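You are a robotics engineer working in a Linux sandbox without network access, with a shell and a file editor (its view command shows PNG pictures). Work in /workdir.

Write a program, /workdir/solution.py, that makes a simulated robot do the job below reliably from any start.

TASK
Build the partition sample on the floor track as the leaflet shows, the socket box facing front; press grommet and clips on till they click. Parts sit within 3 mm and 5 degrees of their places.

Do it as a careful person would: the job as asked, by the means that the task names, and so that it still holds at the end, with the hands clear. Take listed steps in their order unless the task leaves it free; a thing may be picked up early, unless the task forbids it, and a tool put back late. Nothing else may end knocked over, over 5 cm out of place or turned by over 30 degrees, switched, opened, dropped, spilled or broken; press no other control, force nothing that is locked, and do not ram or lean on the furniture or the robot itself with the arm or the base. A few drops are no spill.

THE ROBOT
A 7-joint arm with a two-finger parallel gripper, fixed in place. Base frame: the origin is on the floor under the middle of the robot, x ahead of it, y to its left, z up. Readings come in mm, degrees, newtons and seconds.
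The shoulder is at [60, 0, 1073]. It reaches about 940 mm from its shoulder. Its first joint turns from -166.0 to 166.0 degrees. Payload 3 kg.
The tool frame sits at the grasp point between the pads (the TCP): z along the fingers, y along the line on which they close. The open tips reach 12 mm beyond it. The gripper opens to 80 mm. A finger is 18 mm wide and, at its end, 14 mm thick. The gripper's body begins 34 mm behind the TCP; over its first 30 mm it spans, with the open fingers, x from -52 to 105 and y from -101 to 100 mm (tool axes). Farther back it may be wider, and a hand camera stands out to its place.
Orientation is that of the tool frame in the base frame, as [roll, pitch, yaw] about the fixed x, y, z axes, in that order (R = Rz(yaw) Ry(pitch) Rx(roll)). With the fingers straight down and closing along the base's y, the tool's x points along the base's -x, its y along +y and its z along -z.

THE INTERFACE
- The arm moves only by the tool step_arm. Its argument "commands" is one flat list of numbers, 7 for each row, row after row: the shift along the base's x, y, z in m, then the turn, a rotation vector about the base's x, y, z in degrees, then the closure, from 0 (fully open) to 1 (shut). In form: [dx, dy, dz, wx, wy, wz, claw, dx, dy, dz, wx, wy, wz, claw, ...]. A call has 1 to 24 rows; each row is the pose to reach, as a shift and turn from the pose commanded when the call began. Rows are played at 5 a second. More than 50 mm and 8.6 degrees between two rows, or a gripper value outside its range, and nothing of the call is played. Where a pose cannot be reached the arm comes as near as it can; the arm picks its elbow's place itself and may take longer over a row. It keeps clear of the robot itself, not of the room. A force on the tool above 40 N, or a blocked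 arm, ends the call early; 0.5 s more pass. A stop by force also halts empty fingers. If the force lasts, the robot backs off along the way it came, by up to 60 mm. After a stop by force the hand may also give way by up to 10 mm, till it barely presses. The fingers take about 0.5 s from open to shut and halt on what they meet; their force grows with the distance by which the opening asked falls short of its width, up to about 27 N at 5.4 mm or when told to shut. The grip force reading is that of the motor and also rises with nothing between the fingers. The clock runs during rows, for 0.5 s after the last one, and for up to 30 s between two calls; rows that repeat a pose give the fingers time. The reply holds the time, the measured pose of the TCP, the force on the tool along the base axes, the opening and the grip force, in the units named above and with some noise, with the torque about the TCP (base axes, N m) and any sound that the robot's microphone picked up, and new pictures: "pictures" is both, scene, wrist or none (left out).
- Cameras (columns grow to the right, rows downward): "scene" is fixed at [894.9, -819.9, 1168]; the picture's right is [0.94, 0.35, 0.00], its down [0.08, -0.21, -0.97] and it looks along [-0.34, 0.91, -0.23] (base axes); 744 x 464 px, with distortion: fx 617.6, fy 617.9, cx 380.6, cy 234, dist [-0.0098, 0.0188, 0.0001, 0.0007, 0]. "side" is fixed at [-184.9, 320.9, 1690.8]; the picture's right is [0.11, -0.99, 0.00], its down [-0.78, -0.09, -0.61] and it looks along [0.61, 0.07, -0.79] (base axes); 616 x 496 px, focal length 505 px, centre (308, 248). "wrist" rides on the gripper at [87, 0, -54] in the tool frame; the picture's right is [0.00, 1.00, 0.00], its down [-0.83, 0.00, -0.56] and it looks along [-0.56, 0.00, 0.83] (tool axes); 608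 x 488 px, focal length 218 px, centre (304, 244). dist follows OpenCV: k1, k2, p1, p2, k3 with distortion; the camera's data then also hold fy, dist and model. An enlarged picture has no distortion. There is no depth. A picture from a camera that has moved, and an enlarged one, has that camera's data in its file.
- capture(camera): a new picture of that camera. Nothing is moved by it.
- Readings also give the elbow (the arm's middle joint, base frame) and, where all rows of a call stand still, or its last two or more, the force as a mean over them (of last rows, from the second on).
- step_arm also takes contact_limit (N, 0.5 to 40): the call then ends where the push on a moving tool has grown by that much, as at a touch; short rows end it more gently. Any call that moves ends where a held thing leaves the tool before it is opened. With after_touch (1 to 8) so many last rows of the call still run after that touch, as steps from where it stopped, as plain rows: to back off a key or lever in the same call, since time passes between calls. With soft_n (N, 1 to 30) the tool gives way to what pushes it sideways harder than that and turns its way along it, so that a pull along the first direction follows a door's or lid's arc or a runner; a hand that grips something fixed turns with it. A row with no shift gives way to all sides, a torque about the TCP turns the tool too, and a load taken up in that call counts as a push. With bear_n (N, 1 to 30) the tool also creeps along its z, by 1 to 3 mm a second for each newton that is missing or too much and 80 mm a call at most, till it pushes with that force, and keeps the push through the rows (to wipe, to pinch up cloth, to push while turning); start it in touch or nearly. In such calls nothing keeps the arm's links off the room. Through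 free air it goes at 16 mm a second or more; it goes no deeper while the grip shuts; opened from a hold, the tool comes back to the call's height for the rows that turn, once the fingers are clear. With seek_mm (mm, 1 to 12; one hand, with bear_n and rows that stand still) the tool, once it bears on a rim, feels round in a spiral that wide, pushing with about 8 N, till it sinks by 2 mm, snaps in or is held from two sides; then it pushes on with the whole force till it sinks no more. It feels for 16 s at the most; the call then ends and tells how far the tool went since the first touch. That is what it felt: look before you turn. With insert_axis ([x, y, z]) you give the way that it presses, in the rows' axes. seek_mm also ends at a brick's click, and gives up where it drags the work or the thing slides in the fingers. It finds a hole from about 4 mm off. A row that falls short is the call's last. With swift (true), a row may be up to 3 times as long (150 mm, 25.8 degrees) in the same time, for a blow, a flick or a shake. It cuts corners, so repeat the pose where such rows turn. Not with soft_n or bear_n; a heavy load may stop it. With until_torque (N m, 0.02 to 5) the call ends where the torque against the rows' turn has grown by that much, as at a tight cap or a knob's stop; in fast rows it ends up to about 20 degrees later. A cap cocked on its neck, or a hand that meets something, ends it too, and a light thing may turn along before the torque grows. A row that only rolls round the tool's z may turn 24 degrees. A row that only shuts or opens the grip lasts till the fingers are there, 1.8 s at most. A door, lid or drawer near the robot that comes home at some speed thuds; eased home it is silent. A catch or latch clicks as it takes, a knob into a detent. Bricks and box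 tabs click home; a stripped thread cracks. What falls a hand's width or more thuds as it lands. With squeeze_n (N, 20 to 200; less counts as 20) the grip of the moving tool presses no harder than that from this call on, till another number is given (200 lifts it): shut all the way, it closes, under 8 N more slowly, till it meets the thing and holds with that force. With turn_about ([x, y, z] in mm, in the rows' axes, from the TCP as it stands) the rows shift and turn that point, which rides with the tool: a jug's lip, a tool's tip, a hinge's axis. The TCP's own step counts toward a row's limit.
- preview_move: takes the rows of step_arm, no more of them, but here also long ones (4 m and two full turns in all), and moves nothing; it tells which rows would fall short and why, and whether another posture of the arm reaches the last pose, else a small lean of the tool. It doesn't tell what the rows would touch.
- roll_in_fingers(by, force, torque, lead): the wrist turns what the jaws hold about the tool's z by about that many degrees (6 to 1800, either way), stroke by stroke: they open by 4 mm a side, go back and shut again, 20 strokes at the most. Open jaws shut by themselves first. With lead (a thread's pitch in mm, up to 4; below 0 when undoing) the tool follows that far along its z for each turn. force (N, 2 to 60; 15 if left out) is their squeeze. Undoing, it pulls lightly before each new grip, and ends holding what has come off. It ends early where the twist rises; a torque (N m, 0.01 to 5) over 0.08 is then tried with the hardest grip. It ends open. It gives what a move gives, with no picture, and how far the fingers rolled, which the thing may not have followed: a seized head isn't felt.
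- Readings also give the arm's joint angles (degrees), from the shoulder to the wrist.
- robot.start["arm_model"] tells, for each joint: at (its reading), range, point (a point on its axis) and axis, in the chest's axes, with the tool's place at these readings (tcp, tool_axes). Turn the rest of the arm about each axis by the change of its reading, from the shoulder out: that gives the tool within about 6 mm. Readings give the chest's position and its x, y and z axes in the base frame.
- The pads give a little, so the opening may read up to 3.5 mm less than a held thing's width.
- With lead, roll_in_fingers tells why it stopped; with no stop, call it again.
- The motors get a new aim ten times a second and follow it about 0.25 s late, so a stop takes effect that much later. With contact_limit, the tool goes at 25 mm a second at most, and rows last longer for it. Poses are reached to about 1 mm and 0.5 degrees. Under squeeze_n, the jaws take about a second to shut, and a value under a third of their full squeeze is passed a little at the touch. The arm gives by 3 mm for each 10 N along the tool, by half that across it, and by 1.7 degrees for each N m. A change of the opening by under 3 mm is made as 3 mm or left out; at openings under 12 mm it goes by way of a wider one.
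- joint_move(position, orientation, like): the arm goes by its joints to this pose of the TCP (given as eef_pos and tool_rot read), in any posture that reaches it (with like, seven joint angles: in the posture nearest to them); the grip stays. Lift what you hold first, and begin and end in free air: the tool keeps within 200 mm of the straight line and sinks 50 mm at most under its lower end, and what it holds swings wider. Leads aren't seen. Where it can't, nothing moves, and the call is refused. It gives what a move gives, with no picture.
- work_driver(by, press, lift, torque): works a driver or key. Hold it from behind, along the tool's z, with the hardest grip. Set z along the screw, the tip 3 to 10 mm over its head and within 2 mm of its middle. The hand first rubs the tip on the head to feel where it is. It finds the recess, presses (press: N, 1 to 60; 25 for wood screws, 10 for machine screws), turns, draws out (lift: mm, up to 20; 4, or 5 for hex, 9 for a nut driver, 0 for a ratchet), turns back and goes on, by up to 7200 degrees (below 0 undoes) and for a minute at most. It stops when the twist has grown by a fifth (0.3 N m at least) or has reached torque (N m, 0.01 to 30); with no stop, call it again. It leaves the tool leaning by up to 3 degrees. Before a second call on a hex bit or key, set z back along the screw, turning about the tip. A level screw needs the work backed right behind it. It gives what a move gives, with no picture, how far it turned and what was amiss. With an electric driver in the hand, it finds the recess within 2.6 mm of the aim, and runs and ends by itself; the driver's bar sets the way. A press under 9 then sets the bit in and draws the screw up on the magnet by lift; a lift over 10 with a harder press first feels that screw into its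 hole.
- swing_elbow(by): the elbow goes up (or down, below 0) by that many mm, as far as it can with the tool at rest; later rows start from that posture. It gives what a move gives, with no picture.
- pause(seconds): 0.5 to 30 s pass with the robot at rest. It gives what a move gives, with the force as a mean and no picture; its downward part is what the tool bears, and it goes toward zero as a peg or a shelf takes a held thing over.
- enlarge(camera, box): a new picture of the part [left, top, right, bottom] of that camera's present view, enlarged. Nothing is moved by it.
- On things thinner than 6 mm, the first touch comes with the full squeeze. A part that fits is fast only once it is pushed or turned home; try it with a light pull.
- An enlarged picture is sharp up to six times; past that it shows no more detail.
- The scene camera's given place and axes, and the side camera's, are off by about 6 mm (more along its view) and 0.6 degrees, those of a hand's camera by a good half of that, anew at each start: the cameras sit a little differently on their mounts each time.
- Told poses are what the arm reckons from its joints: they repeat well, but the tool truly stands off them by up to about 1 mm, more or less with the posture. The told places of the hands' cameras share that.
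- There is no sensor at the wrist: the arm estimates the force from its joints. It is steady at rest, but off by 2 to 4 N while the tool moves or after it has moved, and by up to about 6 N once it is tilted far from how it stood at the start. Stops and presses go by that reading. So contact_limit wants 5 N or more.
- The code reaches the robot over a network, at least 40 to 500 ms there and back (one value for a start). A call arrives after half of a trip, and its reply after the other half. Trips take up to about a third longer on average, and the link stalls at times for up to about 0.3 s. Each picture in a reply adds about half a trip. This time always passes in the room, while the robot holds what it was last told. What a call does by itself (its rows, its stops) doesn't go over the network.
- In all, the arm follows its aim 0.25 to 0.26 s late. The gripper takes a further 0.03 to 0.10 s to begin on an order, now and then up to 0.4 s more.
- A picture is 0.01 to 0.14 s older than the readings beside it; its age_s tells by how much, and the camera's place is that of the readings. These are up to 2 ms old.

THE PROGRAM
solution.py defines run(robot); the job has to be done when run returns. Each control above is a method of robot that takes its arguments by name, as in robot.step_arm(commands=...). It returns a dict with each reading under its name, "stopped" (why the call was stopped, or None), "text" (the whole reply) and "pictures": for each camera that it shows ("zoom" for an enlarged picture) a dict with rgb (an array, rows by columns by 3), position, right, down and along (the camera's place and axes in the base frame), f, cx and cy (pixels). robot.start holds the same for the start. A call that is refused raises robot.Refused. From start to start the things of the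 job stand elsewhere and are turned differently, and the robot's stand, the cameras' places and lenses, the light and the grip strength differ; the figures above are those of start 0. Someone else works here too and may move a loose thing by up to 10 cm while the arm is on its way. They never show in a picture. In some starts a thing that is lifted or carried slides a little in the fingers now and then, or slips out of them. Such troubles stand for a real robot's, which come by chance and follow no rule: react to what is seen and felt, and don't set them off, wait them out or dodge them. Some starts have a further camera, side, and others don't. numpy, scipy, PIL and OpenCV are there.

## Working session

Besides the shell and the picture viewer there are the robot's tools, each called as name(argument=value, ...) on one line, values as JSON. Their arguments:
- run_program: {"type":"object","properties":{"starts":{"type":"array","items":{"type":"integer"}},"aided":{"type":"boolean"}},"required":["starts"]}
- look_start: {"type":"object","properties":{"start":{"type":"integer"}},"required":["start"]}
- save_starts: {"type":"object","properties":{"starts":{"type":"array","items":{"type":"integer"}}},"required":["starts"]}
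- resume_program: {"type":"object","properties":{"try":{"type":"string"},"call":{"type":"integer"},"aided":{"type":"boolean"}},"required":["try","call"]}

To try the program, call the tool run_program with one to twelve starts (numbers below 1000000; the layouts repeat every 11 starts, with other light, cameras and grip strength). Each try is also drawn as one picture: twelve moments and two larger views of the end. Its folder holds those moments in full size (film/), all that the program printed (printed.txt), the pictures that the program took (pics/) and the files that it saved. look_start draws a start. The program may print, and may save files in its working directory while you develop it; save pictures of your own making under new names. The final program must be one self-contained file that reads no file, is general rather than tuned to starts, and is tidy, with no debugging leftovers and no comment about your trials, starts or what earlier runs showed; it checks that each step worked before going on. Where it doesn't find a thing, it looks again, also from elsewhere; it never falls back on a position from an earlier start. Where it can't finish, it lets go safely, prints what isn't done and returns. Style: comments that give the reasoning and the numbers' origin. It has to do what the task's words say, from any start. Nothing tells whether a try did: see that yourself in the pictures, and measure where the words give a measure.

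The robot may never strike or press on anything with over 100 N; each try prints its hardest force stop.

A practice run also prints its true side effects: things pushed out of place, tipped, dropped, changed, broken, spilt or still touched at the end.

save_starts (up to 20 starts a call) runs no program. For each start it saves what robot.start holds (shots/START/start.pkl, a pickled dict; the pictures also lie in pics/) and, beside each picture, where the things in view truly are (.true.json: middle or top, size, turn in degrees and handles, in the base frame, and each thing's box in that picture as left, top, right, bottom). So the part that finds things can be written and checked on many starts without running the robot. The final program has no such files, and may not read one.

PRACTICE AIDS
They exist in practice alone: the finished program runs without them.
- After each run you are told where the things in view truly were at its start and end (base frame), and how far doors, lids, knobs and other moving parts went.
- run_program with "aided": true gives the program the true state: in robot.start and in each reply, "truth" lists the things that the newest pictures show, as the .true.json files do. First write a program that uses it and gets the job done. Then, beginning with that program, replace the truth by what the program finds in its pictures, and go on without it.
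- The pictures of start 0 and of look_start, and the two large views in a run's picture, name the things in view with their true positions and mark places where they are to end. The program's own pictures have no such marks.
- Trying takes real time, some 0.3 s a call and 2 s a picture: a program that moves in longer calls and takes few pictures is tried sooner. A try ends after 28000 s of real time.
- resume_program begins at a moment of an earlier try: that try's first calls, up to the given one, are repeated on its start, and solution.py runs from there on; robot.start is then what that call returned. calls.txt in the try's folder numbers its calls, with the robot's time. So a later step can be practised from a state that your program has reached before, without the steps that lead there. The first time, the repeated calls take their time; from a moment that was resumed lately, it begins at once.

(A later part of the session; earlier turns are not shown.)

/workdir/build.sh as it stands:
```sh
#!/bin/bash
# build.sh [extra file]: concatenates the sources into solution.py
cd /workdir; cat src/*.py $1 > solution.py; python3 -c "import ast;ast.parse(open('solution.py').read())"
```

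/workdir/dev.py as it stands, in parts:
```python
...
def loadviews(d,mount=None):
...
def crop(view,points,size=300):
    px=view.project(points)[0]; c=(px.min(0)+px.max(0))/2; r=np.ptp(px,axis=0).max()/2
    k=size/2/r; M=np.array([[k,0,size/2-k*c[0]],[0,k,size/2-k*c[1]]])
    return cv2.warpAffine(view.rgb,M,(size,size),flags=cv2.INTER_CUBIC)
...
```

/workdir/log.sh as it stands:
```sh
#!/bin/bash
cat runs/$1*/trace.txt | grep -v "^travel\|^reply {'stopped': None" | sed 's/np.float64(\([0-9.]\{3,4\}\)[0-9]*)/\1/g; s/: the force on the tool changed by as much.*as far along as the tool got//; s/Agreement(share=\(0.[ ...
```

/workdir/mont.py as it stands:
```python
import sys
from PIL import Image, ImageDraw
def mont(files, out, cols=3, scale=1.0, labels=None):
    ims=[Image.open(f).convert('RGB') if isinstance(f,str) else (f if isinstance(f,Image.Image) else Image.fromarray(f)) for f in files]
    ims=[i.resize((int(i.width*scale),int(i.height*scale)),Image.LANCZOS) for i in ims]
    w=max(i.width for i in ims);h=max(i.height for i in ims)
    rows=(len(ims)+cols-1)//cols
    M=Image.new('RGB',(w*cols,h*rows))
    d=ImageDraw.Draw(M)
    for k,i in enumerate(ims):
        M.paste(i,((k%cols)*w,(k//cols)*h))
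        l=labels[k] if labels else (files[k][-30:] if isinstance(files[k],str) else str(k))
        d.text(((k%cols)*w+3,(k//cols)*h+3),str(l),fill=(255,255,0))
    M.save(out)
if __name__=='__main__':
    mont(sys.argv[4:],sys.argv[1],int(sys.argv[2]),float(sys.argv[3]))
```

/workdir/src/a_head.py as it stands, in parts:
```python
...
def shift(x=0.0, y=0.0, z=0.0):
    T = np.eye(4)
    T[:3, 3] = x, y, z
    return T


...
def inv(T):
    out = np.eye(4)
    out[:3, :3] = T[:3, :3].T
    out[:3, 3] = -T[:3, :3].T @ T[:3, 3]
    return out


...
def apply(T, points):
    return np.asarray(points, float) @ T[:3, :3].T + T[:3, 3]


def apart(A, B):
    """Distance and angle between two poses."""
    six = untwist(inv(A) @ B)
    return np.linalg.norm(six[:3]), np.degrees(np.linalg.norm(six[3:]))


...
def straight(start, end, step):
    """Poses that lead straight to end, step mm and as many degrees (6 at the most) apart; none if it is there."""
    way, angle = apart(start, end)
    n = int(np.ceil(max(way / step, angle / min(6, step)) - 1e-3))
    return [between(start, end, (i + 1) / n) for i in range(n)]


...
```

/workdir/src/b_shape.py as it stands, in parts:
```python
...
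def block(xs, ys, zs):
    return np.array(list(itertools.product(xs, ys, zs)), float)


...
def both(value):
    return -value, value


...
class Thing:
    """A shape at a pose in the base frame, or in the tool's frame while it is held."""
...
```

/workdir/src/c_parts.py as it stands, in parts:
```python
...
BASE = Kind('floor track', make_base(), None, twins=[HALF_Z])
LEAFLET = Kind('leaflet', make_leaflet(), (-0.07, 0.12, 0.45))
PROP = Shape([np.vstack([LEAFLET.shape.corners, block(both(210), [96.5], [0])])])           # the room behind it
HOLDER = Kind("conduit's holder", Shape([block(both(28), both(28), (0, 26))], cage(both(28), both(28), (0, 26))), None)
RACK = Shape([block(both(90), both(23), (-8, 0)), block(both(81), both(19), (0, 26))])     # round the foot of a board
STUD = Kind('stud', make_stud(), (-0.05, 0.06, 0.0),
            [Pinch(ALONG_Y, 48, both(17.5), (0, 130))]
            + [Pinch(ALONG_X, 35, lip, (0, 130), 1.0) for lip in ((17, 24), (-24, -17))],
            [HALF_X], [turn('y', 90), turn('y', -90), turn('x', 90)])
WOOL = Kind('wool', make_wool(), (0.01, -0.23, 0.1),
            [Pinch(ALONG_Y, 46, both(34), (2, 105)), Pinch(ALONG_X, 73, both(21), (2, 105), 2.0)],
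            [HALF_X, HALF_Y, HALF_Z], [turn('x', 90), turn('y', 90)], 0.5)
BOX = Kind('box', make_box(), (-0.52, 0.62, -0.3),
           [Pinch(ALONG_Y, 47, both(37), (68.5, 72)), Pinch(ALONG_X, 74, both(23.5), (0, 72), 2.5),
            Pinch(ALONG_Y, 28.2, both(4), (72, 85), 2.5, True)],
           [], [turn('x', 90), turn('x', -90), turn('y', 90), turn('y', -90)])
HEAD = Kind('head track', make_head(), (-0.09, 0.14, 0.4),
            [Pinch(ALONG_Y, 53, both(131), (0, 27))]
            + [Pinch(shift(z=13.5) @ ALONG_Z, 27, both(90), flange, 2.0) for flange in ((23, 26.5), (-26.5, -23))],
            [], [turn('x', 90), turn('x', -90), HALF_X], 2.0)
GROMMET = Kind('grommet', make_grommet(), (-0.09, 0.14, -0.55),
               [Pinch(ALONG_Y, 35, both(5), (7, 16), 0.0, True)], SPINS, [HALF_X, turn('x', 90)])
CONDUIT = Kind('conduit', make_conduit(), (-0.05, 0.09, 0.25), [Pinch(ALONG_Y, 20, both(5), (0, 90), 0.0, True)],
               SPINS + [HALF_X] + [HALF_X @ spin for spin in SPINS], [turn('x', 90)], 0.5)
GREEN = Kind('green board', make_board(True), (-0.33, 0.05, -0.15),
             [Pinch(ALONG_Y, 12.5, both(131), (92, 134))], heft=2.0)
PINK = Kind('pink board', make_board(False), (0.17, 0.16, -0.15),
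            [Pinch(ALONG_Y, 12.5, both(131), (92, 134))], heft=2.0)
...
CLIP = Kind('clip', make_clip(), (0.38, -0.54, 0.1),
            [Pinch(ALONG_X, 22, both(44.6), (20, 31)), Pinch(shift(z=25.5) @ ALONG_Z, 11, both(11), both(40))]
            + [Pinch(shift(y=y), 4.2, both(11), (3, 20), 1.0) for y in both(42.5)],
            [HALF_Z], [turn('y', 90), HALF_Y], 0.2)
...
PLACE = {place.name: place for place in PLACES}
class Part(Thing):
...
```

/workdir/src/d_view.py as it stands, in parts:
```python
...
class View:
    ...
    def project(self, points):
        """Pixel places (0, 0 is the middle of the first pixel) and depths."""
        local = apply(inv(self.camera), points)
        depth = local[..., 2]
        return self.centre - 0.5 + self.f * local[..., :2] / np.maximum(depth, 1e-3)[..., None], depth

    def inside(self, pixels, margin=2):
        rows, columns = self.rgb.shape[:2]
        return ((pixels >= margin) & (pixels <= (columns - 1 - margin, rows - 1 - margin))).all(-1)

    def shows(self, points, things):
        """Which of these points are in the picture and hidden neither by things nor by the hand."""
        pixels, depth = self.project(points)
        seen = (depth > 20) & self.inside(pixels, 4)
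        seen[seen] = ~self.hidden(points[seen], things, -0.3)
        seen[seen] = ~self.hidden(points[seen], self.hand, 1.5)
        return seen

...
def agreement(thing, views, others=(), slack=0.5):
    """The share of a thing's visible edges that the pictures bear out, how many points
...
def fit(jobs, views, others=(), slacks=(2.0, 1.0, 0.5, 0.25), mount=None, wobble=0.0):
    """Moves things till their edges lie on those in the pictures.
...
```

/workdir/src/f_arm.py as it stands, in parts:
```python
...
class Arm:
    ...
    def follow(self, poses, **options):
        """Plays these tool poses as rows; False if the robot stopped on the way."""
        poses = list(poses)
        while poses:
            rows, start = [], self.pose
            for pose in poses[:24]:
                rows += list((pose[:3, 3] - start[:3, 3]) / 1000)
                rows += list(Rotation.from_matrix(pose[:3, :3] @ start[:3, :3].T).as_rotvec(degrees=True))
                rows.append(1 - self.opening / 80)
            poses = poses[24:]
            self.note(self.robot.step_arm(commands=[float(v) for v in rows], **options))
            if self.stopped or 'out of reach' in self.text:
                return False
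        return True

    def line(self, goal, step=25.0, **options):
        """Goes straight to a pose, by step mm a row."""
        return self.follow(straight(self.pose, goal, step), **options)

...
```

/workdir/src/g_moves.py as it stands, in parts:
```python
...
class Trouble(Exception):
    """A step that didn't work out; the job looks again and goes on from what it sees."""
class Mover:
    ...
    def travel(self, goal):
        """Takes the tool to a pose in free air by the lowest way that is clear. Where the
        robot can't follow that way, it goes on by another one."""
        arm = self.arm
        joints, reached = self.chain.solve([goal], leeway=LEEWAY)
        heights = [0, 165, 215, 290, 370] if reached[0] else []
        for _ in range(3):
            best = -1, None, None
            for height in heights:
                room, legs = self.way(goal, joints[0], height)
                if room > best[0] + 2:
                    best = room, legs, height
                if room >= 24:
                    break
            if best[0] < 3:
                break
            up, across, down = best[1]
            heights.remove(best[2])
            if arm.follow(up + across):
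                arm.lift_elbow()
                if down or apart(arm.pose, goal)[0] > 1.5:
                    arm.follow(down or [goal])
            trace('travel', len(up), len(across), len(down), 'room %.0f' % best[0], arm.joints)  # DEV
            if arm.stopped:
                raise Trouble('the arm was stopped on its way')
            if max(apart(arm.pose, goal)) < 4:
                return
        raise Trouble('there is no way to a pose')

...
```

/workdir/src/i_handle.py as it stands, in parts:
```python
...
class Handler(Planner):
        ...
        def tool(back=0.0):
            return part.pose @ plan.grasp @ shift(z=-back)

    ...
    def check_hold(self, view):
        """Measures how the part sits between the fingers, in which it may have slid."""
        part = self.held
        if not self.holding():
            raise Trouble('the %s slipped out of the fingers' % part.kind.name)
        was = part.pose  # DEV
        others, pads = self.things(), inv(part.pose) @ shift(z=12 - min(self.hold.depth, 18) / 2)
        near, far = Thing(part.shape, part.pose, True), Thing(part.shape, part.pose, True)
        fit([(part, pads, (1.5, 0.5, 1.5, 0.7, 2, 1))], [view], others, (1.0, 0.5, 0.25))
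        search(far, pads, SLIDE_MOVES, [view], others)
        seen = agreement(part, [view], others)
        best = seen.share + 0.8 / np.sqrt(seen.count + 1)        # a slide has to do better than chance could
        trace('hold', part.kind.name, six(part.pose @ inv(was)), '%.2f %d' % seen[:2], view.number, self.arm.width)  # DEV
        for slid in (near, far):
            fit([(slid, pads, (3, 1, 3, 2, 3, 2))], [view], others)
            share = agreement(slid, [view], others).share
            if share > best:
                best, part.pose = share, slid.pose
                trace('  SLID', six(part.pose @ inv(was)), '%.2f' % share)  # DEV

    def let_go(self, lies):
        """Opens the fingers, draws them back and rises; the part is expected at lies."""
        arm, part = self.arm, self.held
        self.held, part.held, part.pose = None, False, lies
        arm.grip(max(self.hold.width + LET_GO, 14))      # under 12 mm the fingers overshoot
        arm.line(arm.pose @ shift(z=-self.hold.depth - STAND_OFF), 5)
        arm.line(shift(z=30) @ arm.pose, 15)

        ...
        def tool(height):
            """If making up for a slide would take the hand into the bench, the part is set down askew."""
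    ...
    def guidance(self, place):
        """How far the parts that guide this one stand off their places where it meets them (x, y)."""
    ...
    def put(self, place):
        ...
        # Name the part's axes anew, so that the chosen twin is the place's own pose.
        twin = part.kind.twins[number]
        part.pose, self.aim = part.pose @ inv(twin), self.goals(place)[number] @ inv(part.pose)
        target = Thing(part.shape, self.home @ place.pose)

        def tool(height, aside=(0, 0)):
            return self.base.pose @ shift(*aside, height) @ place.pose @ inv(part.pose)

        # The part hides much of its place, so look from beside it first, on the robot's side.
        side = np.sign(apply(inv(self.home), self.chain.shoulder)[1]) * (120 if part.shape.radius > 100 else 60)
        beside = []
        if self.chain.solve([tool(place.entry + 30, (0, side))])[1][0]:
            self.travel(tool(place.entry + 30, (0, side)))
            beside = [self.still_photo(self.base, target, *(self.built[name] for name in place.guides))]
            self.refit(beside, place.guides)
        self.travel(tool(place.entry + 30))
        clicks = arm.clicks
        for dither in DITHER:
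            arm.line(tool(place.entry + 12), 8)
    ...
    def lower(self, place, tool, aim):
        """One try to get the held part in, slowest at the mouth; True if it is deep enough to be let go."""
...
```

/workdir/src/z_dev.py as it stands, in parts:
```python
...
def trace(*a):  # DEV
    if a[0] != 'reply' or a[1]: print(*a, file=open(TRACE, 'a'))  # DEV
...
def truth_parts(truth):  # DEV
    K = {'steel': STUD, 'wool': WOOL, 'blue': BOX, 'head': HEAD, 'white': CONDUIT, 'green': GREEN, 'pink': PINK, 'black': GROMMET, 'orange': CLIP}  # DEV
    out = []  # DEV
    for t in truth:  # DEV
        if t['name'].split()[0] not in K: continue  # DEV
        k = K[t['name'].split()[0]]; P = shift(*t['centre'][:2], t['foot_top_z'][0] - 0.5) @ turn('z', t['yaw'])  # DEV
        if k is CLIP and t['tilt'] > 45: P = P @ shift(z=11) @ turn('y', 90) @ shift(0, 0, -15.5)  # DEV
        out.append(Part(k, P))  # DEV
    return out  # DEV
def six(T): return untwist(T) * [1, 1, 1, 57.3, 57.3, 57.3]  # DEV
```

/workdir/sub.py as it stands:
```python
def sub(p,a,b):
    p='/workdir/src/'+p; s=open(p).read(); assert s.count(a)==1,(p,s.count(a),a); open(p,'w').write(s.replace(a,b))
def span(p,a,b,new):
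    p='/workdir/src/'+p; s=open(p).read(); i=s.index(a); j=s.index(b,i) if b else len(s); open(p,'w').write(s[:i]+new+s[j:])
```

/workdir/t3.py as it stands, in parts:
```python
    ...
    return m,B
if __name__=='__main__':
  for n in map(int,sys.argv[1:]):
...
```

run_program(starts=[0,1,2,3,5,6,7,8,9,10], aided=true)

```text
start 0: the program ran to its end; ended at 925 s after 542 calls; force stops 0; side effects: none; picture: runs/016_start0/film.png
truly, at the start (base frame, mm): steel stud middle [417.0, 690.0, 805.0], turned 171.0 degrees; steel stud middle [304.0, 725.0, 805.0], turned -120.0 degrees; steel stud middle [109.0, 526.0, 805.0], turned -143.0 degrees; wool slab middle [785.0, 283.0, 793.0], turned -178.0 degrees; blue socket box middle [700.0, 51.0, 782.0], turned 100.0 degrees; head track middle [248.0, 383.0, 757.0], turned -51.0 degrees; white conduit middle [598.0, 173.0, 793.0], turned -135.0 degrees; green plasterboard middle [186.0, 646.0, 815.0], turned -45.0 degrees; pink plasterboard middle [231.0, 691.0, 815.0], turned -45.0 degrees; black grommet middle [476.0, 179.0, 748.0], turned 158.0 degrees; orange clip middle [380.0, 161.0, 751.0], turned -118.0 degrees; orange clip middle [580.0, 382.0, 751.0], turned 36.0 degrees
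truly, at the end (base frame, mm): steel stud middle [489.0, 332.0, 825.0], turned 135.0 degrees; steel stud middle [331.0, 489.0, 825.0], turned -45.0 degrees; steel stud middle [410.0, 410.0, 825.0], turned -45.0 degrees; wool slab middle [372.0, 449.0, 831.0], turned -45.0 degrees; blue socket box middle [450.0, 371.0, 820.0], turned -45.0 degrees; head track middle [410.0, 410.0, 882.0], turned -45.0 degrees; white conduit middle [633.0, 322.0, 750.0], turned -42.0 degrees; green plasterboard middle [200.0, 317.0, 746.0], turned -48.0 degrees; pink plasterboard middle [504.0, 514.0, 760.0], turned -36.0 degrees; black grommet middle [477.0, 179.0, 748.0], turned 158.0 degrees; orange clip middle [82.0, 664.0, 751.0], turned -132.0 degrees; orange clip middle [582.0, 381.0, 753.0], turned 39.0 degrees

start 1: the program crashed; ended at 446 s after 209 calls; force stops 0; side effects: ps head is still touched; picture: runs/016_start1/film.png
truly, at the start (base frame, mm): steel stud middle [178.0, 718.0, 805.0], turned 51.0 degrees; steel stud middle [-43.0, 335.0, 805.0], turned 140.0 degrees; steel stud middle [-165.0, 360.0, 805.0], turned 151.0 degrees; wool slab middle [496.0, 398.0, 793.0], turned 157.0 degrees; blue socket box middle [636.0, 641.0, 782.0], turned 130.0 degrees; head track middle [174.0, 387.0, 757.0], turned -7.0 degrees; white conduit middle [550.0, 495.0, 793.0], turned -90.0 degrees; green plasterboard middle [-75.0, 538.0, 815.0], turned 0.0 degrees; pink plasterboard middle [-75.0, 602.0, 815.0], turned 0.0 degrees; black grommet middle [484.0, 503.0, 748.0], turned -71.0 degrees; orange clip middle [431.0, 682.0, 751.0], turned -115.0 degrees; orange clip middle [366.0, 379.0, 751.0], turned 138.0 degrees
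truly, at the end (base frame, mm): steel stud middle [139.0, 530.0, 825.0], turned 0.0 degrees; steel stud middle [-118.0, 181.0, 63.0], turned 127.0 degrees; steel stud middle [250.0, 530.0, 825.0], turned 0.0 degrees; wool slab middle [194.0, 531.0, 831.0], turned 0.0 degrees; blue socket box middle [636.0, 641.0, 782.0], turned 130.0 degrees; head track middle [250.0, 411.0, 936.0], turned 0.0 degrees; white conduit middle [550.0, 495.0, 793.0], turned -90.0 degrees; green plasterboard middle [-75.0, 538.0, 815.0], turned 0.0 degrees; pink plasterboard middle [-75.0, 602.0, 815.0], turned 0.0 degrees; black grommet middle [484.0, 503.0, 748.0], turned -71.0 degrees; orange clip middle [431.0, 682.0, 751.0], turned -115.0 degrees; orange clip middle [366.0, 379.0, 751.0], turned 138.0 degrees
Traceback (most recent call last):
  File "solution.py", line 2170, in gather_drops
    b.work(place); continue
    ~~~~~~^^^^^^^
  File "solution.py", line 2046, in work
    self.put(place)
    ~~~~~~~~^^^^^^^
  File "solution.py", line 1870, in put
    beside = [self.still_photo(self.base, target, *(self.built[name] for name in place.guides))]
              ~~~~~~~~~~~~~~~~^^^^^^^^^^^^^^^^^^^^^^^^^^^^^^^^^^^^^^^^^^^^^^^^^^^^^^^^^^^^^^^^^
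  File "solution.py", line 1870, in <genexpr>
    beside = [self.still_photo(self.base, target, *(self.built[name] for name in place.guides))]
                                                    ~~~~~~~~~~^^^^^^
KeyError: 'right stud'

start 2: the program ran to its end; ended at 934 s after 528 calls; force stops 0; side effects: none; picture: runs/016_start2/film.png
truly, at the start (base frame, mm): steel stud middle [696.0, -361.0, 805.0], turned -143.0 degrees; steel stud middle [659.0, -46.0, 805.0], turned -177.0 degrees; steel stud middle [938.0, -216.0, 805.0], turned -103.0 degrees; wool slab middle [436.0, -560.0, 793.0], turned 157.0 degrees; blue socket box middle [484.0, -656.0, 782.0], turned 90.0 degrees; head track middle [468.0, -193.0, 757.0], turned 29.0 degrees; white conduit middle [315.0, -527.0, 793.0], turned 135.0 degrees; green plasterboard middle [787.0, -115.0, 815.0], turned -135.0 degrees; pink plasterboard middle [832.0, -161.0, 815.0], turned -135.0 degrees; black grommet middle [388.0, -620.0, 748.0], turned 155.0 degrees; orange clip middle [215.0, -467.0, 751.0], turned 138.0 degrees; orange clip middle [255.0, -623.0, 751.0], turned -85.0 degrees
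truly, at the end (base frame, mm):

start 3: the program ran to its end; ended at 632 s after 334 calls; force stops 0; side effects: ps stud1 was dropped, not set down; ps head was dropped, not set down; ps box was dropped, not set down; picture: runs/016_start3/film.png
truly, at the start (base frame, mm): steel stud middle [-12.0, 651.0, 805.0], turned -159.0 degrees; steel stud middle [134.0, 697.0, 805.0], turned 126.0 degrees; steel stud middle [293.0, 820.0, 805.0], turned 70.0 degrees; wool slab middle [679.0, 452.0, 793.0], turned -129.0 degrees; blue socket box middle [764.0, 410.0, 782.0], turned 126.0 degrees; head track middle [269.0, 340.0, 757.0], turned -41.0 degrees; white conduit middle [597.0, 244.0, 793.0], turned -135.0 degrees; green plasterboard middle [186.0, 716.0, 815.0], turned -45.0 degrees; pink plasterboard middle [231.0, 762.0, 815.0], turned -45.0 degrees; black grommet middle [381.0, 355.0, 748.0], turned 91.0 degrees; orange clip middle [566.0, 356.0, 751.0], turned -25.0 degrees; orange clip middle [468.0, 289.0, 751.0], turned -101.0 degrees
truly, at the end (base frame, mm): steel stud middle [331.0, 560.0, 825.0], turned -45.0 degrees; steel stud middle [476.0, 727.0, 757.0], turned 46.0 degrees; steel stud middle [410.0, 482.0, 825.0], turned -45.0 degrees; wool slab middle [540.0, 619.0, 776.0], turned -22.0 degrees; blue socket box middle [726.0, 459.0, 782.0], turned 98.0 degrees; head track middle [324.0, 403.0, 757.0], turned -42.0 degrees; white conduit middle [578.0, 281.0, 785.0], turned -116.0 degrees; green plasterboard middle [186.0, 716.0, 815.0], turned -45.0 degrees; pink plasterboard middle [231.0, 762.0, 815.0], turned -45.0 degrees; black grommet middle [381.0, 355.0, 748.0], turned 91.0 degrees; orange clip middle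 [566.0, 356.0, 751.0], turned -25.0 degrees; orange clip middle [468.0, 289.0, 751.0], turned -101.0 degrees

start 5: the program ran to its end; ended at 903 s after 488 calls; force stops 0; side effects: ps back was dropped, not set down; ps front was dropped, not set down; ps head was dropped, not set down; picture: runs/016_start5/film.png
truly, at the start (base frame, mm): steel stud middle [37.0, 671.0, 805.0], turned -46.0 degrees; steel stud middle [161.0, 581.0, 805.0], turned 130.0 degrees; steel stud middle [406.0, 714.0, 805.0], turned 47.0 degrees; wool slab middle [632.0, 119.0, 793.0], turned -66.0 degrees; blue socket box middle [800.0, 156.0, 782.0], turned 179.0 degrees; head track middle [307.0, 353.0, 757.0], turned 126.0 degrees; white conduit middle [668.0, 173.0, 793.0], turned -135.0 degrees; green plasterboard middle [257.0, 646.0, 815.0], turned -45.0 degrees; pink plasterboard middle [302.0, 691.0, 815.0], turned -45.0 degrees; black grommet middle [605.0, 221.0, 748.0], turned 1.0 degrees; orange clip middle [446.0, 163.0, 751.0], turned -138.0 degrees; orange clip middle [729.0, 35.0, 751.0], turned 140.0 degrees
truly, at the end (base frame, mm): steel stud middle [401.0, 486.0, 826.0], turned -45.0 degrees; steel stud middle [478.0, 408.0, 826.0], turned -45.0 degrees; steel stud middle [559.0, 332.0, 825.0], turned 135.0 degrees; wool slab middle [441.0, 447.0, 832.0], turned -45.0 degrees; blue socket box middle [519.0, 370.0, 820.0], turned -45.0 degrees; head track middle [267.0, 329.0, 757.0], turned 120.0 degrees; white conduit middle [659.0, 194.0, 811.0], turned -124.0 degrees; green plasterboard middle [240.0, 542.0, 770.0], turned -50.0 degrees; pink plasterboard middle [459.0, 493.0, 824.0], turned -45.0 degrees; black grommet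 middle [663.0, 256.0, 748.0], turned 3.0 degrees; orange clip middle [446.0, 163.0, 751.0], turned -138.0 degrees; orange clip middle [100.0, 567.0, 760.0], turned 52.0 degrees

start 6: the program crashed; ended at 447 s after 244 calls; force stops 0; side effects: ps box is still touched; picture: runs/016_start6/film.png
truly, at the start (base frame, mm): steel stud middle [456.0, 573.0, 805.0], turned -169.0 degrees; steel stud middle [321.0, 753.0, 805.0], turned 19.0 degrees; steel stud middle [123.0, 633.0, 805.0], turned -23.0 degrees; wool slab middle [607.0, 370.0, 793.0], turned -121.0 degrees; blue socket box middle [698.0, 316.0, 782.0], turned 8.0 degrees; head track middle [288.0, 393.0, 757.0], turned -69.0 degrees; white conduit middle [598.0, 244.0, 793.0], turned -135.0 degrees; green plasterboard middle [186.0, 716.0, 815.0], turned -45.0 degrees; pink plasterboard middle [231.0, 762.0, 815.0], turned -45.0 degrees; black grommet middle [479.0, 180.0, 748.0], turned -46.0 degrees; orange clip middle [411.0, 231.0, 751.0], turned 12.0 degrees; orange clip middle [759.0, 200.0, 751.0], turned 178.0 degrees; leaflet middle [670.0, 638.0, 873.0], turned -42.0 degrees
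truly, at the end (base frame, mm): steel stud middle [411.0, 481.0, 825.0], turned -45.0 degrees; steel stud middle [489.0, 403.0, 825.0], turned 135.0 degrees; steel stud middle [331.0, 559.0, 825.0], turned -45.0 degrees; wool slab middle [372.0, 519.0, 831.0], turned -45.0 degrees; blue socket box middle [452.0, 437.0, 943.0], turned -45.0 degrees; head track middle [288.0, 393.0, 757.0], turned -69.0 degrees; white conduit middle [598.0, 244.0, 793.0], turned -135.0 degrees; green plasterboard middle [186.0, 716.0, 815.0], turned -45.0 degrees; pink plasterboard middle [231.0, 762.0, 815.0], turned -45.0 degrees; black grommet middle [479.0, 180.0, 748.0], turned -46.0 degrees; orange clip middle [411.0, 231.0, 751.0], turned 12.0 degrees; orange clip middle [759.0, 200.0, 751.0], turned 178.0 degrees; leaflet middle [670.0, 638.0, 873.0], turned -42.0 degrees
Traceback (most recent call last):
  File "solution.py", line 2170, in gather_drops
    b.work(place); continue
    ~~~~~~^^^^^^^
  File "solution.py", line 2046, in work
    self.put(place)
    ~~~~~~~~^^^^^^^
  File "solution.py", line 1879, in put
    if self.lower(place, tool, self.guidance(place) + dither):
       ~~~~~~~~~~^^^^^^^^^^^^^^^^^^^^^^^^^^^^^^^^^^^^^^^^^^^^
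  File "solution.py", line 1900, in lower
    if arm.follow(above, contact_limit=8):
       ~~~~~~~~~~^^^^^^^^^^^^^^^^^^^^^^^^
  File "solution.py", line 2159, in follow
    return _follow(self, poses, **options)
  File "solution.py", line 1019, in follow
    self.note(self.robot.step_arm(commands=[float(v) for v in rows], **options))
              ~~~~~~~~~~~~~~~~~~~^^^^^^^^^^^^^^^^^^^^^^^^^^^^^^^^^^^^^^^^^^^^^^
Refused: row 1 steps farther than a row can; nothing moved

start 7: the program ran to its end; ended at 606 s after 337 calls; force stops 0; side effects: ps stud0 was dropped, not set down; ps box was dropped, not set down; ps head was dropped, not set down; picture: runs/016_start7/film.png
truly, at the start (base frame, mm): steel stud middle [748.0, 341.0, 805.0], turned -125.0 degrees; steel stud middle [436.0, 323.0, 805.0], turned 60.0 degrees; steel stud middle [283.0, 420.0, 805.0], turned -2.0 degrees; wool slab middle [628.0, 141.0, 793.0], turned -176.0 degrees; blue socket box middle [580.0, -168.0, 782.0], turned -60.0 degrees; head track middle [320.0, 88.0, 757.0], turned -108.0 degrees; white conduit middle [445.0, -200.0, 793.0], turned 180.0 degrees; green plasterboard middle [488.0, 425.0, 815.0], turned -90.0 degrees; pink plasterboard middle [552.0, 425.0, 815.0], turned -90.0 degrees; black grommet middle [489.0, -299.0, 748.0], turned 37.0 degrees; orange clip middle [286.0, -246.0, 751.0], turned 29.0 degrees; orange clip middle [635.0, -67.0, 751.0], turned -95.0 degrees
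truly, at the end (base frame, mm): steel stud middle [620.0, 182.0, 757.0], turned 177.0 degrees; steel stud middle [481.0, 100.0, 825.0], turned -90.0 degrees; steel stud middle [480.0, 211.0, 825.0], turned -90.0 degrees; wool slab middle [640.0, 49.0, 763.0], turned -167.0 degrees; blue socket box middle [588.0, 1.0, 789.0], turned -78.0 degrees; head track middle [337.0, 89.0, 757.0], turned -106.0 degrees; white conduit middle [416.0, -87.0, 750.0], turned -92.0 degrees; green plasterboard middle [488.0, 425.0, 815.0], turned -90.0 degrees; pink plasterboard middle [552.0, 425.0, 815.0], turned -90.0 degrees; black grommet middle [517.0, -199.0, 748.0], turned 22.0 degrees; orange clip middle [286.0, -246.0, 751.0], turned 29.0 degrees; orange clip middle [635.0, -67.0, 751.0], turned -95.0 degrees; leaflet middle [815.0, 65.0, 873.0], turned -86.0 degrees

start 8: the program ran to its end; ended at 987 s after 516 calls; force stops 0; side effects: ps back was dropped, not set down; ps head was dropped, not set down; ps front was dropped, not set down; picture: runs/016_start8/film.png
truly, at the start (base frame, mm): steel stud middle [61.0, 555.0, 805.0], turned 177.0 degrees; steel stud middle [104.0, 661.0, 805.0], turned -25.0 degrees; steel stud middle [296.0, 797.0, 805.0], turned -134.0 degrees; wool slab middle [676.0, 240.0, 793.0], turned 118.0 degrees; blue socket box middle [668.0, 411.0, 782.0], turned 139.0 degrees; head track middle [211.0, 455.0, 757.0], turned 161.0 degrees; white conduit middle [527.0, 315.0, 793.0], turned -135.0 degrees; green plasterboard middle [115.0, 787.0, 815.0], turned -45.0 degrees; pink plasterboard middle [160.0, 832.0, 815.0], turned -45.0 degrees; black grommet middle [430.0, 653.0, 748.0], turned -130.0 degrees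; orange clip middle [525.0, 425.0, 751.0], turned -26.0 degrees; orange clip middle [575.0, 231.0, 751.0], turned 53.0 degrees
truly, at the end (base frame, mm): steel stud middle [340.0, 551.0, 825.0], turned -45.0 degrees; steel stud middle [261.0, 629.0, 825.0], turned -45.0 degrees; steel stud middle [419.0, 472.0, 825.0], turned 135.0 degrees; wool slab middle [301.0, 591.0, 831.0], turned -45.0 degrees; blue socket box middle [380.0, 512.0, 820.0], turned -45.0 degrees; head track middle [112.0, 555.0, 757.0], turned -57.0 degrees; white conduit middle [421.0, 478.0, 887.0], turned 128.0 degrees; green plasterboard middle [104.0, 692.0, 777.0], turned -48.0 degrees; pink plasterboard middle [232.0, 864.0, 763.0], turned -48.0 degrees; black grommet middle [475.0, 681.0, 748.0], turned -132.0 degrees; orange clip middle [84.0, 666.0, 783.0], turned -99.0 degrees; orange clip middle [575.0, 231.0, 751.0], turned 53.0 degrees

start 9: the program ran to its end; ended at 877 s after 511 calls; force stops 0; side effects: none; picture: runs/016_start9/film.png
truly, at the start (base frame, mm): steel stud middle [234.0, 827.0, 805.0], turned 120.0 degrees; steel stud middle [308.0, 647.0, 805.0], turned -48.0 degrees; steel stud middle [196.0, 466.0, 805.0], turned -137.0 degrees; wool slab middle [731.0, 226.0, 793.0], turned 21.0 degrees; blue socket box middle [627.0, 318.0, 782.0], turned 41.0 degrees; head track middle [309.0, 286.0, 757.0], turned 126.0 degrees; white conduit middle [527.0, 244.0, 793.0], turned -135.0 degrees; green plasterboard middle [115.0, 716.0, 815.0], turned -45.0 degrees; pink plasterboard middle [161.0, 762.0, 815.0], turned -45.0 degrees; black grommet middle [413.0, 576.0, 748.0], turned -142.0 degrees; orange clip middle [478.0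, 288.0, 751.0], turned 110.0 degrees; orange clip middle [504.0, 154.0, 751.0], turned 103.0 degrees
truly, at the end (base frame, mm): steel stud middle [418.0, 403.0, 825.0], turned 135.0 degrees; steel stud middle [261.0, 560.0, 825.0], turned -45.0 degrees; steel stud middle [340.0, 481.0, 825.0], turned -45.0 degrees; wool slab middle [301.0, 519.0, 831.0], turned 135.0 degrees; blue socket box middle [378.0, 442.0, 820.0], turned -45.0 degrees; head track middle [340.0, 481.0, 882.0], turned -45.0 degrees; white conduit middle [378.0, 442.0, 895.0], turned 132.0 degrees; green plasterboard middle [-39.0, 599.0, 746.0], turned -174.0 degrees; pink plasterboard middle [252.0, 648.0, 833.0], turned -45.0 degrees; black grommet middle [379.0, 442.0, 893.0], turned 17.0 degrees; orange clip middle [6.0, 593.0, 768.0], turned 135.0 degrees; orange clip middle [504.0, 154.0, 751.0], turned 103.0 degrees

start 10: the program ran to its end; ended at 1018 s after 522 calls; force stops 0; side effects: none; picture: runs/016_start10/film.png
truly, at the start (base frame, mm): steel stud middle [81.0, 590.0, 805.0], turned -111.0 degrees; steel stud middle [222.0, 531.0, 805.0], turned -47.0 degrees; steel stud middle [48.0, 749.0, 805.0], turned -152.0 degrees; wool slab middle [590.0, 451.0, 793.0], turned 66.0 degrees; blue socket box middle [646.0, 364.0, 782.0], turned 10.0 degrees; head track middle [205.0, 435.0, 757.0], turned -49.0 degrees; white conduit middle [527.0, 315.0, 793.0], turned -135.0 degrees; green plasterboard middle [115.0, 787.0, 815.0], turned -45.0 degrees; pink plasterboard middle [161.0, 832.0, 815.0], turned -45.0 degrees; black grommet middle [422.0, 645.0, 748.0], turned -85.0 degrees; orange clip middle [384.0, 298.0, 751.0], turned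 144.0 degrees; orange clip middle [593.0, 201.0, 751.0], turned -107.0 degrees
truly, at the end (base frame, mm): steel stud middle [340.0, 551.0, 825.0], turned -45.0 degrees; steel stud middle [418.0, 473.0, 825.0], turned 134.0 degrees; steel stud middle [261.0, 629.0, 825.0], turned -45.0 degrees; wool slab middle [301.0, 589.0, 831.0], turned 135.0 degrees; blue socket box middle [379.0, 512.0, 820.0], turned -46.0 degrees; head track middle [339.0, 551.0, 882.0], turned -45.0 degrees; white conduit middle [451.0, 340.0, 750.0], turned -103.0 degrees; green plasterboard middle [115.0, 776.0, 837.0], turned -45.0 degrees; pink plasterboard middle [353.0, 587.0, 845.0], turned -45.0 degrees; black grommet middle [382.0, 514.0, 897.0], turned 36.0 degrees; orange clip middle [383.0, 297.0, 751.0], turned 144.0 degrees; orange clip middle [615.0, 447.0, 755.0], turned -169.0 degrees; leaflet middle [639.0, 713.0, 873.0], turned -34.0 degrees
```

```bash
cd /workdir && ./build.sh; cat v/d1.txt; ./log.sh 016_start1/ 180 | grep -v "^hunt\|^base\|^inspect\|^found\|out of reach" | sed -n 1,60p | grep -n -B12 -A4 TROUBLE | head -50; echo ------; ./log.sh 016_start6/ 180 | grep -v "^hunt\|^base\|^inspect\|^found" | tail -22; grep -h "DROPPED\|TROUBLE" runs/016_start*/trace.txt | cut -c1-90 | wc -l
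```

```text
226 L6 right clip FAIL [296.  64.] up [-0.  0. -1.] r 683 gap 21 5 takes 19s ['the hand met something on its way to the clip', 'the hand met something on its way to the clip', 'the hand met something on its way to the clip', 'the hand met something on its way to the clip']
228 L8 conduit OK [196. -25.] up [0. 1. 0.] r 562 gap 6 2 takes 10s ['there was no way to take the conduit']
229 L9 socket box OK [195.  81.] up [1. 0. 0.] r 620 gap 4 2 takes 53s []
230 L10 socket box OK [346. 117.] up [0. 1. 0.] r 721 gap 56 2 takes 130s []
234 L3 wool OK [217. 154.] up [-1.  0.  0.] r 752 gap 19 2 takes 123s []
237 L6 left clip OK [ 189. -149.] up [-1.  0.  0.] r 449 gap 45 3 takes 111s []
239 L8 left clip OK [172. 185.] up [-0.  0. -1.] r 772 gap 4 3 takes 84s []
241 L10 wool OK [234.  95.] up [0. 1. 0.] r 684 gap 13 2 takes 86s []
244 L2 right clip FAIL [251.  44.] up [-0.  0. -1.] r 648 gap 8 5 takes 24s ['the hand met something on its way to the clip', 'the hand met something on its way to the clip', 'the hand met something on its way to the clip', 'the hand met something on its way to the clip']
247 L5 right stud OK [-190.  164.] up [1. 0. 0.] r 774 gap 12 3 takes 184s ['there was no way to take the stud']
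248 L6 socket box OK [323. 120.] up [1. 0. 0.] r 744 gap 42 2 takes 51s []
254 L1 right stud OK [-22. 147.] up [1. 0. 0.] r 698 gap 21 2 takes 53s []
258 L5 socket box OK [409.  32.] up [0. 1. 0.] r 747 gap 25 2 takes 41s []
------
42cat: 'runs/016_start1/*/trace.txt': No such file or directory
cat: 'runs/016_start6/*/trace.txt': No such file or directory
```

```bash
cd /workdir && sed -i 's#cat runs/$1\*/trace.txt#cat runs/$1/trace.txt#' log.sh; ./log.sh 016_start1 180 | grep -v "^hunt\|^base\|^inspect\|^found\|out of reach" | grep -n -B10 -A3 TROUBLE | head -40; echo ------; ./log.sh 016_start6 220 | grep -v "^hunt\|^base\|^inspect\|^found" | tail -16; grep "DROPPED\|TROUBLE" runs/016_start*/trace.txt | sed 's/runs.016_//; s/.trace.txt//' | cut -c1-100
```

```text
26-heights -0.07684570215411668 0.0700129772597877 0.27569951514239444
27- middle stud [-0.8 0.24 -0.33 0.08 0.22 -0.05] A(0.77 261/289)
28-offset middle stud [-0.55 0.16 -0.33] 0.23767572597337108
29-===== right stud
30-plan right stud cost 2.1 48 22.0 [ -0.28 0. 120.78]
31-confirm stud [ 0.18 -0.15 0.06 0. -0.01 -0.21] A(0.74 319/319) 0.77 30
32-confirm stud [ 0.28 0.17 0.2 0.01 -0.18 0.3 ] A(0.81 285/285) 0.84 31
33-grip stud 48 48.0 29.7 [2. 0.2 0. ] off [ 0.4 0.17 -0.46 0.04 -0.11 -0.33]
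34-hold stud [-0.05 -0.15 0.06 0.05 0.17 0.29] 0.80 249 32 48.0
35-reply {'stopped': 'stopped in row 12: the held thing left the tool; the commanded pose is now the measured one', 'heard': 'thud', 'stopped in row 12': 'the held thing left the tool
36:TROUBLE the arm was stopped on its way
37-===== wool
38-plan wool cost 1.3 46 22.0 [ 0. 0. 93.49]
39-confirm wool [-1.27 -0.85 -0.55 -0.19 0.73 0.84] A(0.78 97/135) 0.84 33
--
48- middle stud [-0.72 0.1 -0.76 -0.18 0.68 0.37] A(0.78 128/593)
49-down wool aim [0.32 0. ] height 0.3 None [0.7 0. 5. ] [-0.19 0.07 0.1 ] 46.0 0
50-hold wool [-1.92 -0.26 -0.16 -0.27 0.04 -0.41] 0.72 73 38 46.0
51- SLID [-3.19 -0.26 -0.12 0.91 -0.75 -0.45] 0.86
52-heights -0.23366167100093094 0.39587742557514183 1.025416522151211
53- wool [-0.56 0.25 0.27 -0.26 -0.52 0.48] A(0.64 35/135)
54-offset wool [-1.04 0.48 0.27] 0.7576450205368322
55-===== socket box
56-plan socket box cost 9.9 28.2 9.5 [ 0.02 -0.06 89.01]
57-review stud A(0.36 249/249) 0.20470928938180605 [40]
58:TROUBLE something near the box has been moved
59-===== head track
60-plan head track cost 1.8 53 22.0 [-0. 0. 16.97]
61-confirm head track [ 0.44 0.34 0.76 0.15 -0.14 -0. ] A(0.96 256/256) 0.97 41
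------
grip box 47.0 46.4 19.2 [-0.4 -0.6 -0.7] off [-0.33 0.28 -0.45 0.08 0.37 -0.19]
hold box [ 0.12 -0.05 -0.08 -0.14 -0.23 0.13] 0.86 177 48 46.4
 middle stud [ 0.9 0.63 -0.34 0.34 -0.05 -0.18] A(0.61 192/434)
 right stud [-0.88 0.73 -0.49 0.56 0.41 -0.37] A(0.65 318/368)
hold box [-0.48 -0.48 0.32 -0.03 0.54 0.16] 0.85 177 50 46.4
 middle stud [ 0.82 0.89 -0.47 0.44 -0.08 0.02] A(0.63 180/852)
 right stud [-0.95 0.28 0.34 0.08 0.35 0.06] A(0.67 656/719)
down socket box aim [0.4 0. ] height 0.1 None [-0.9 0.1 3. ] [ 0.1 -0.23 0.06] 46.4 0
hold box [ 0. -0. 0. 0. 0. 0.] 0.00 0 51 46.4
 SLID [ 1.71 -0.01 -0.36 0.39 -16.97 -0.03] 0.84
heights -10.42907731662143 0.5305350041517141 14.470188120360334
hold box [ 1.46 -0.72 0.41 0.25 4.15 1.4 ] 0.37 191 52 46.4
 SLID [-1. -0.17 0.47 -1.25 10.96 0.02] 0.76
 SLID [-1.53 -0.18 0.55 -1.33 11.59 -0.11] 0.77
 middle stud [ 0.57 0.95 -0.57 0.42 -0.1 0.12] A(0.58 193/852)
 right stud [-0.77 0.55 -0.04 0.34 0.24 -0.13] A(0.62 470/589)
start0:DROPPED grommet [ 211.62 -116.94  217.82] [63, 64, 65, 66, 67]
start0:DROPPED conduit [221.95 -11.08 235.44] [71, 72, 73, 74, 75]
start0:DROPPED green board [-55.42  -9.57 338.32] [79, 80, 81, 82, 83]
start0:DROPPED pink board [-27.76  45.44 313.55] [87, 88, 89, 90, 91]
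start0:DROPPED left clip [-264.76  -80.12  187.91] [101, 102, 103, 104, 105]
start1:TROUBLE the arm was stopped on its way
start1:TROUBLE something near the box has been moved
start10:DROPPED grommet [ 54.39   1.36 187.86] [62, 63, 64, 65, 66]
start10:DROPPED conduit [196.41  -6.67 237.85] [70, 71, 72, 73, 74]
start10:DROPPED green board [-314.47   -3.01  283.48] [78, 79, 80, 81, 82]
start10:DROPPED pink board [ -2.13  38.24 316.65] [86, 87, 88, 89, 90]
start10:DROPPED left clip [241.68   5.2  230.77] [100, 101, 102, 103, 104]
start2:DROPPED green board [-111.35   17.92  426.45] [77, 78, 79, 80, 81]
start2:DROPPED pink board [ -9.81  35.39 409.16] [85, 86, 87, 88, 89]
start2:DROPPED left clip [-189.75  -96.1   229.47] [99, 100, 101, 102, 103]
start3:DROPPED right stud [-12.99   7.65 320.74] [34, 35, 36, 37, 38]
start3:DROPPED wool [ 38.93  97.34 259.44] [42, 43, 44, 45, 46]
start3:DROPPED socket box [205.85 155.97 249.49] [50, 51, 52, 53, 54]
start3:DROPPED head track [  -4.4  -114.42  177.39] [58, 59, 60, 61, 62]
start3:TROUBLE something near the grommet has been moved
start3:DROPPED conduit [255.97 -20.68 230.9 ] [67, 68, 69, 70, 71]
start5:DROPPED head track [ -75.31 -142.57  217.1 ] [54, 55, 56, 57, 58]
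start5:TROUBLE the grommet is not where it was
start5:DROPPED conduit [271.32 -25.99 229.38] [64, 65, 66, 67, 68]
start5:DROPPED green board [-265.53   16.55  289.76] [72, 73, 74, 75, 76]
start5:DROPPED pink board [-56.41  55.35 309.65] [80, 81, 82, 83, 84]
start5:DROPPED left clip [-306.11  -64.22  183.24] [94, 95, 96, 97, 98]
start7:DROPPED right stud [-75.78 212.06 356.01] [33, 34, 35, 36, 37]
start7:TROUBLE something near the wool has been moved
start7:DROPPED socket box [ 77.36  19.79 235.3 ] [42, 43, 44, 45, 46]
start7:DROPPED head track [   5.17 -132.93  173.48] [50, 51, 52, 53, 54]
start7:DROPPED grommet [285.37  35.85 171.63] [58, 59, 60, 61, 62]
start7:DROPPED conduit [179.22   1.25 239.77] [66, 67, 68, 69, 70]
start8:DROPPED head track [-17.38 -74.59 219.72] [54, 55, 56, 57, 58]
start8:DROPPED grommet [ 32.17  55.97 179.56] [62, 63, 64, 65, 66]
start8:DROPPED conduit [ 80.58   1.35 250.06] [70, 71, 72, 73, 74]
start8:DROPPED green board [-229.27   18.1   300.98] [78, 79, 80, 81, 82]
start8:DROPPED pink board [-281.58   71.31  290.85] [86, 87, 88, 89, 90]
start8:DROPPED left clip [-252.48  -93.67  184.18] [100, 101, 102, 103, 104]
start9:DROPPED green board [-54.48  -6.11 420.2 ] [76, 77, 78, 79, 80]
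start9:DROPPED pink board [-245.56   67.09  418.68] [84, 85, 86, 87, 88]
start9:TROUBLE the clip met something as it was set down
```

```bash
cd /workdir && python3 - <<'E'
from sub import *
span('i_handle.py',"        seen = agreement(part, [view], others)\n        best = seen.share","    def let_go(",'''        seen = agreement(part, [view], others)
        best = seen.share if seen.count > 20 else 1.0        # a picture that shows so little proves nothing
        trace('hold', part.kind.name, six(part.pose @ inv(was)), '%.2f %d' % seen[:2], view.number, self.arm.width)  # DEV
        for slid in (near, far):
            fit([(slid, pads, (3, 1, 3, 2, 3, 2))], [view], others)
            seen = agreement(slid, [view], others)
            share = seen.share - 0.8 / np.sqrt(seen.count + 1)        # a slide has to do better than chance could
            if share > best:
                best, part.pose = share, slid.pose
                trace('  SLID', six(part.pose @ inv(was)), '%.2f' % share)  # DEV

''')
sub('f_arm.py','''        poses = list(poses)
        while poses:
''','''        poses = list(poses)
        if poses and (np.array(apart(self.pose, poses[0])) > (45, 8)).any():
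            poses[:1] = straight(self.pose, poses[0], 10)
        while poses:
''')
sub('i_handle.py','''            if self.lower(place, tool, self.guidance(place) + dither):
                break
''','''            if self.lower(place, tool, self.guidance(place) + dither):
                break
            if not arm.line(shift(z=tool(place.entry + 12)[2, 3] - arm.pose[2, 3]) @ arm.pose, 8):
                raise Trouble('the %s is jammed' % place.name)
''')
sub('i_handle.py','''        # The part hides much of its place, so look from beside it first, on the robot's side.
        side = np.sign(apply(inv(self.home), self.chain.shoulder)[1]) * (120 if part.shape.radius > 100 else 60)
''','''        # The part hides much of its place, so look from beside it first: on its own side, or else the robot's.
        side = np.sign(place.pose[1, 3] or apply(inv(self.home), self.chain.shoulder)[1]) * (120 if part.kind is HEAD else 60)
''')
sub('g_moves.py','[0, 165, 215, 290, 370]','[0, 165, 195, 230, 290, 370]')
E
cat > drops.py <<'E'
from dev import *
KINDS={k.name:k for k in (BASE,LEAFLET,HOLDER,STUD,WOOL,BOX,HEAD,GROMMET,CONDUIT,GREEN,PINK,CLIP)}
TN={'stud':'steel','wool':'wool','box':'blue','head track':'head','conduit':'white','green board':'green','pink board':'pink','grommet':'black','clip':'orange'}
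def load_drops(run='016',starts=(0,2,3,5,7,8,9,10)):
    for n in starts:
        V=loadviews(f'{run}_start{n}'); f=open(f'/workdir/runs/{run}_start{n}/drops.pkl','rb'); earlier=[]
        while True:
            try: name,nums,spot,bench,tint,home,things=pickle.load(f)
            except EOFError: break
            vs=[V[k-1] for k in nums]
            for v in vs: v.mount.tint=tint
            T=[Thing(RACK,p) if k=='rack' else Thing(PROP,p) if k=='prop' else Part(KINDS[k],p) for k,p in things if k!='blob']
            kind=PLACE[name].kind
            tr=[t for v in vs for t in (v.truth or []) if t['name'].split()[0]==TN[kind.name]]
            tr=[t for t in tr if all(np.linalg.norm(np.array(t['centre'])-o.middle)>15 for o in T if getattr(o,'kind',None) is kind)]
            yield dict(n=n,name=name,kind=kind,views=vs,spot=spot,bench=bench,home=home,things=T,truth=tr[0] if tr else None)
if __name__=='__main__':
    ims=[]
    for k,d in enumerate(load_drops()):
        t=d['truth']; print(k,d['n'],d['name'],t and (apply(inv(d['home']),t['centre']).round(),t['tilt'],t['foot_top_z']))
        if t:
            c=np.array(t['centre']); r=max(70,d['kind'].shape.radius*1.1); P=c+block(both(r),both(r),[0])*.8
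            v=max(d['views'],key=lambda v:v.shows(c+block(both(20),both(20),(0,10)),d['things']).sum()+.1*v.inside(v.project(P)[0]).sum())
            im=crop(v,P,210); cv2.putText(im,'%d %s'%(k,d['name']),(3,12),0,.45,(255,255,0)); ims.append(im)
    while len(ims)%7: ims.append(ims[0]*0)
    cv2.imwrite('v/a.png',cv2.cvtColor(np.vstack([np.hstack(ims[k:k+7]) for k in range(0,len(ims),7)]),cv2.COLOR_RGB2BGR))
E
python3 drops.py
```

```text
0 0 grommet (array([ 211., -117.,  -10.]), 0, [740.0, 756.0])
1 0 conduit (array([220.,  95.,  -8.]), 90, [737.0, 763.0])
2 0 green board (array([ -83., -215.,  -13.]), 90, [740.0, 752.0])
3 0 pink board (array([ -7., 139.,   2.]), 99, [740.0, 780.0])
4 0 left clip (array([-412.,  -53.,   -8.]), 90, [740.0, 762.0])
5 2 green board (array([-464.,   21.,   69.]), 170, [740.0, 916.0])
6 2 pink board (array([-12.,  34.,  86.]), 3, [777.0, 912.0])
7 2 left clip None
8 3 right stud (array([-128.,  221.,   -1.]), 90, [740.0, 775.0])
9 3 wool (array([ -6., 190.,  18.]), 90, [740.0, 813.0])
10 3 socket box (array([239., 208.,  24.]), 0, [740.0, 825.0])
11 3 head track (array([  -6., -115.,   -1.]), 0, [740.0, 774.0])
12 3 conduit (array([260., -22.,  27.]), 0, [740.0, 830.0])
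13 5 head track (array([ -96., -201.,   -1.]), 164, [733.0, 780.0])
14 5 conduit (array([278., -27.,  53.]), 0, [766.0, 856.0])
15 5 green board (array([-264.,  -76.,   12.]), 104, [740.0, 799.0])
16 5 pink board (array([-74.,  44.,  66.]), 16, [758.0, 890.0])
17 5 left clip (array([-381., -158.,    2.]), 90, [740.0, 781.0])
18 7 right stud (array([-83., 140.,  -1.]), 90, [740.0, 775.0])
19 7 socket box (array([ 98., 108.,  31.]), 28, [740.0, 838.0])
20 7 head track (array([  10., -143.,   -1.]), 0, [740.0, 774.0])
21 7 grommet (array([298.,  37., -10.]), 0, [740.0, 756.0])
22 7 conduit (array([186., -64.,  -8.]), 90, [736.0, 764.0])
23 8 head track (array([-163., -158.,   -1.]), 164, [733.0, 780.0])
24 8 grommet (array([  4., 188., -10.]), 0, [740.0, 756.0])
25 8 conduit (array([109.,   6., 128.]), 50, [849.0, 923.0])
26 8 green board (array([-266.,  -67.,   19.]), 96, [759.0, 795.0])
27 8 pink board (array([-297.,  146.,    5.]), 105, [740.0, 786.0])
28 8 left clip (array([-262.,  -99.,   25.]), 12, [759.0, 808.0])
29 9 green board (array([-351., -183.,  -12.]), 90, [740.0, 752.0])
30 9 pink board (array([-180.,   57.,   75.]), 4, [758.0, 908.0])
31 10 grommet (array([ 55.,   5., 139.]), 22, [882.0, 912.0])
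32 10 conduit (array([198.,  -8.,  27.]), 0, [740.0, 830.0])
33 10 green board (array([-319.,    0.,   79.]), 0, [770.0, 904.0])
34 10 pink board (array([-17.,  36.,  87.]), 3, [777.0, 913.0])
35 10 left clip (array([267., 123.,  -3.]), 180, [740.0, 771.0])
```

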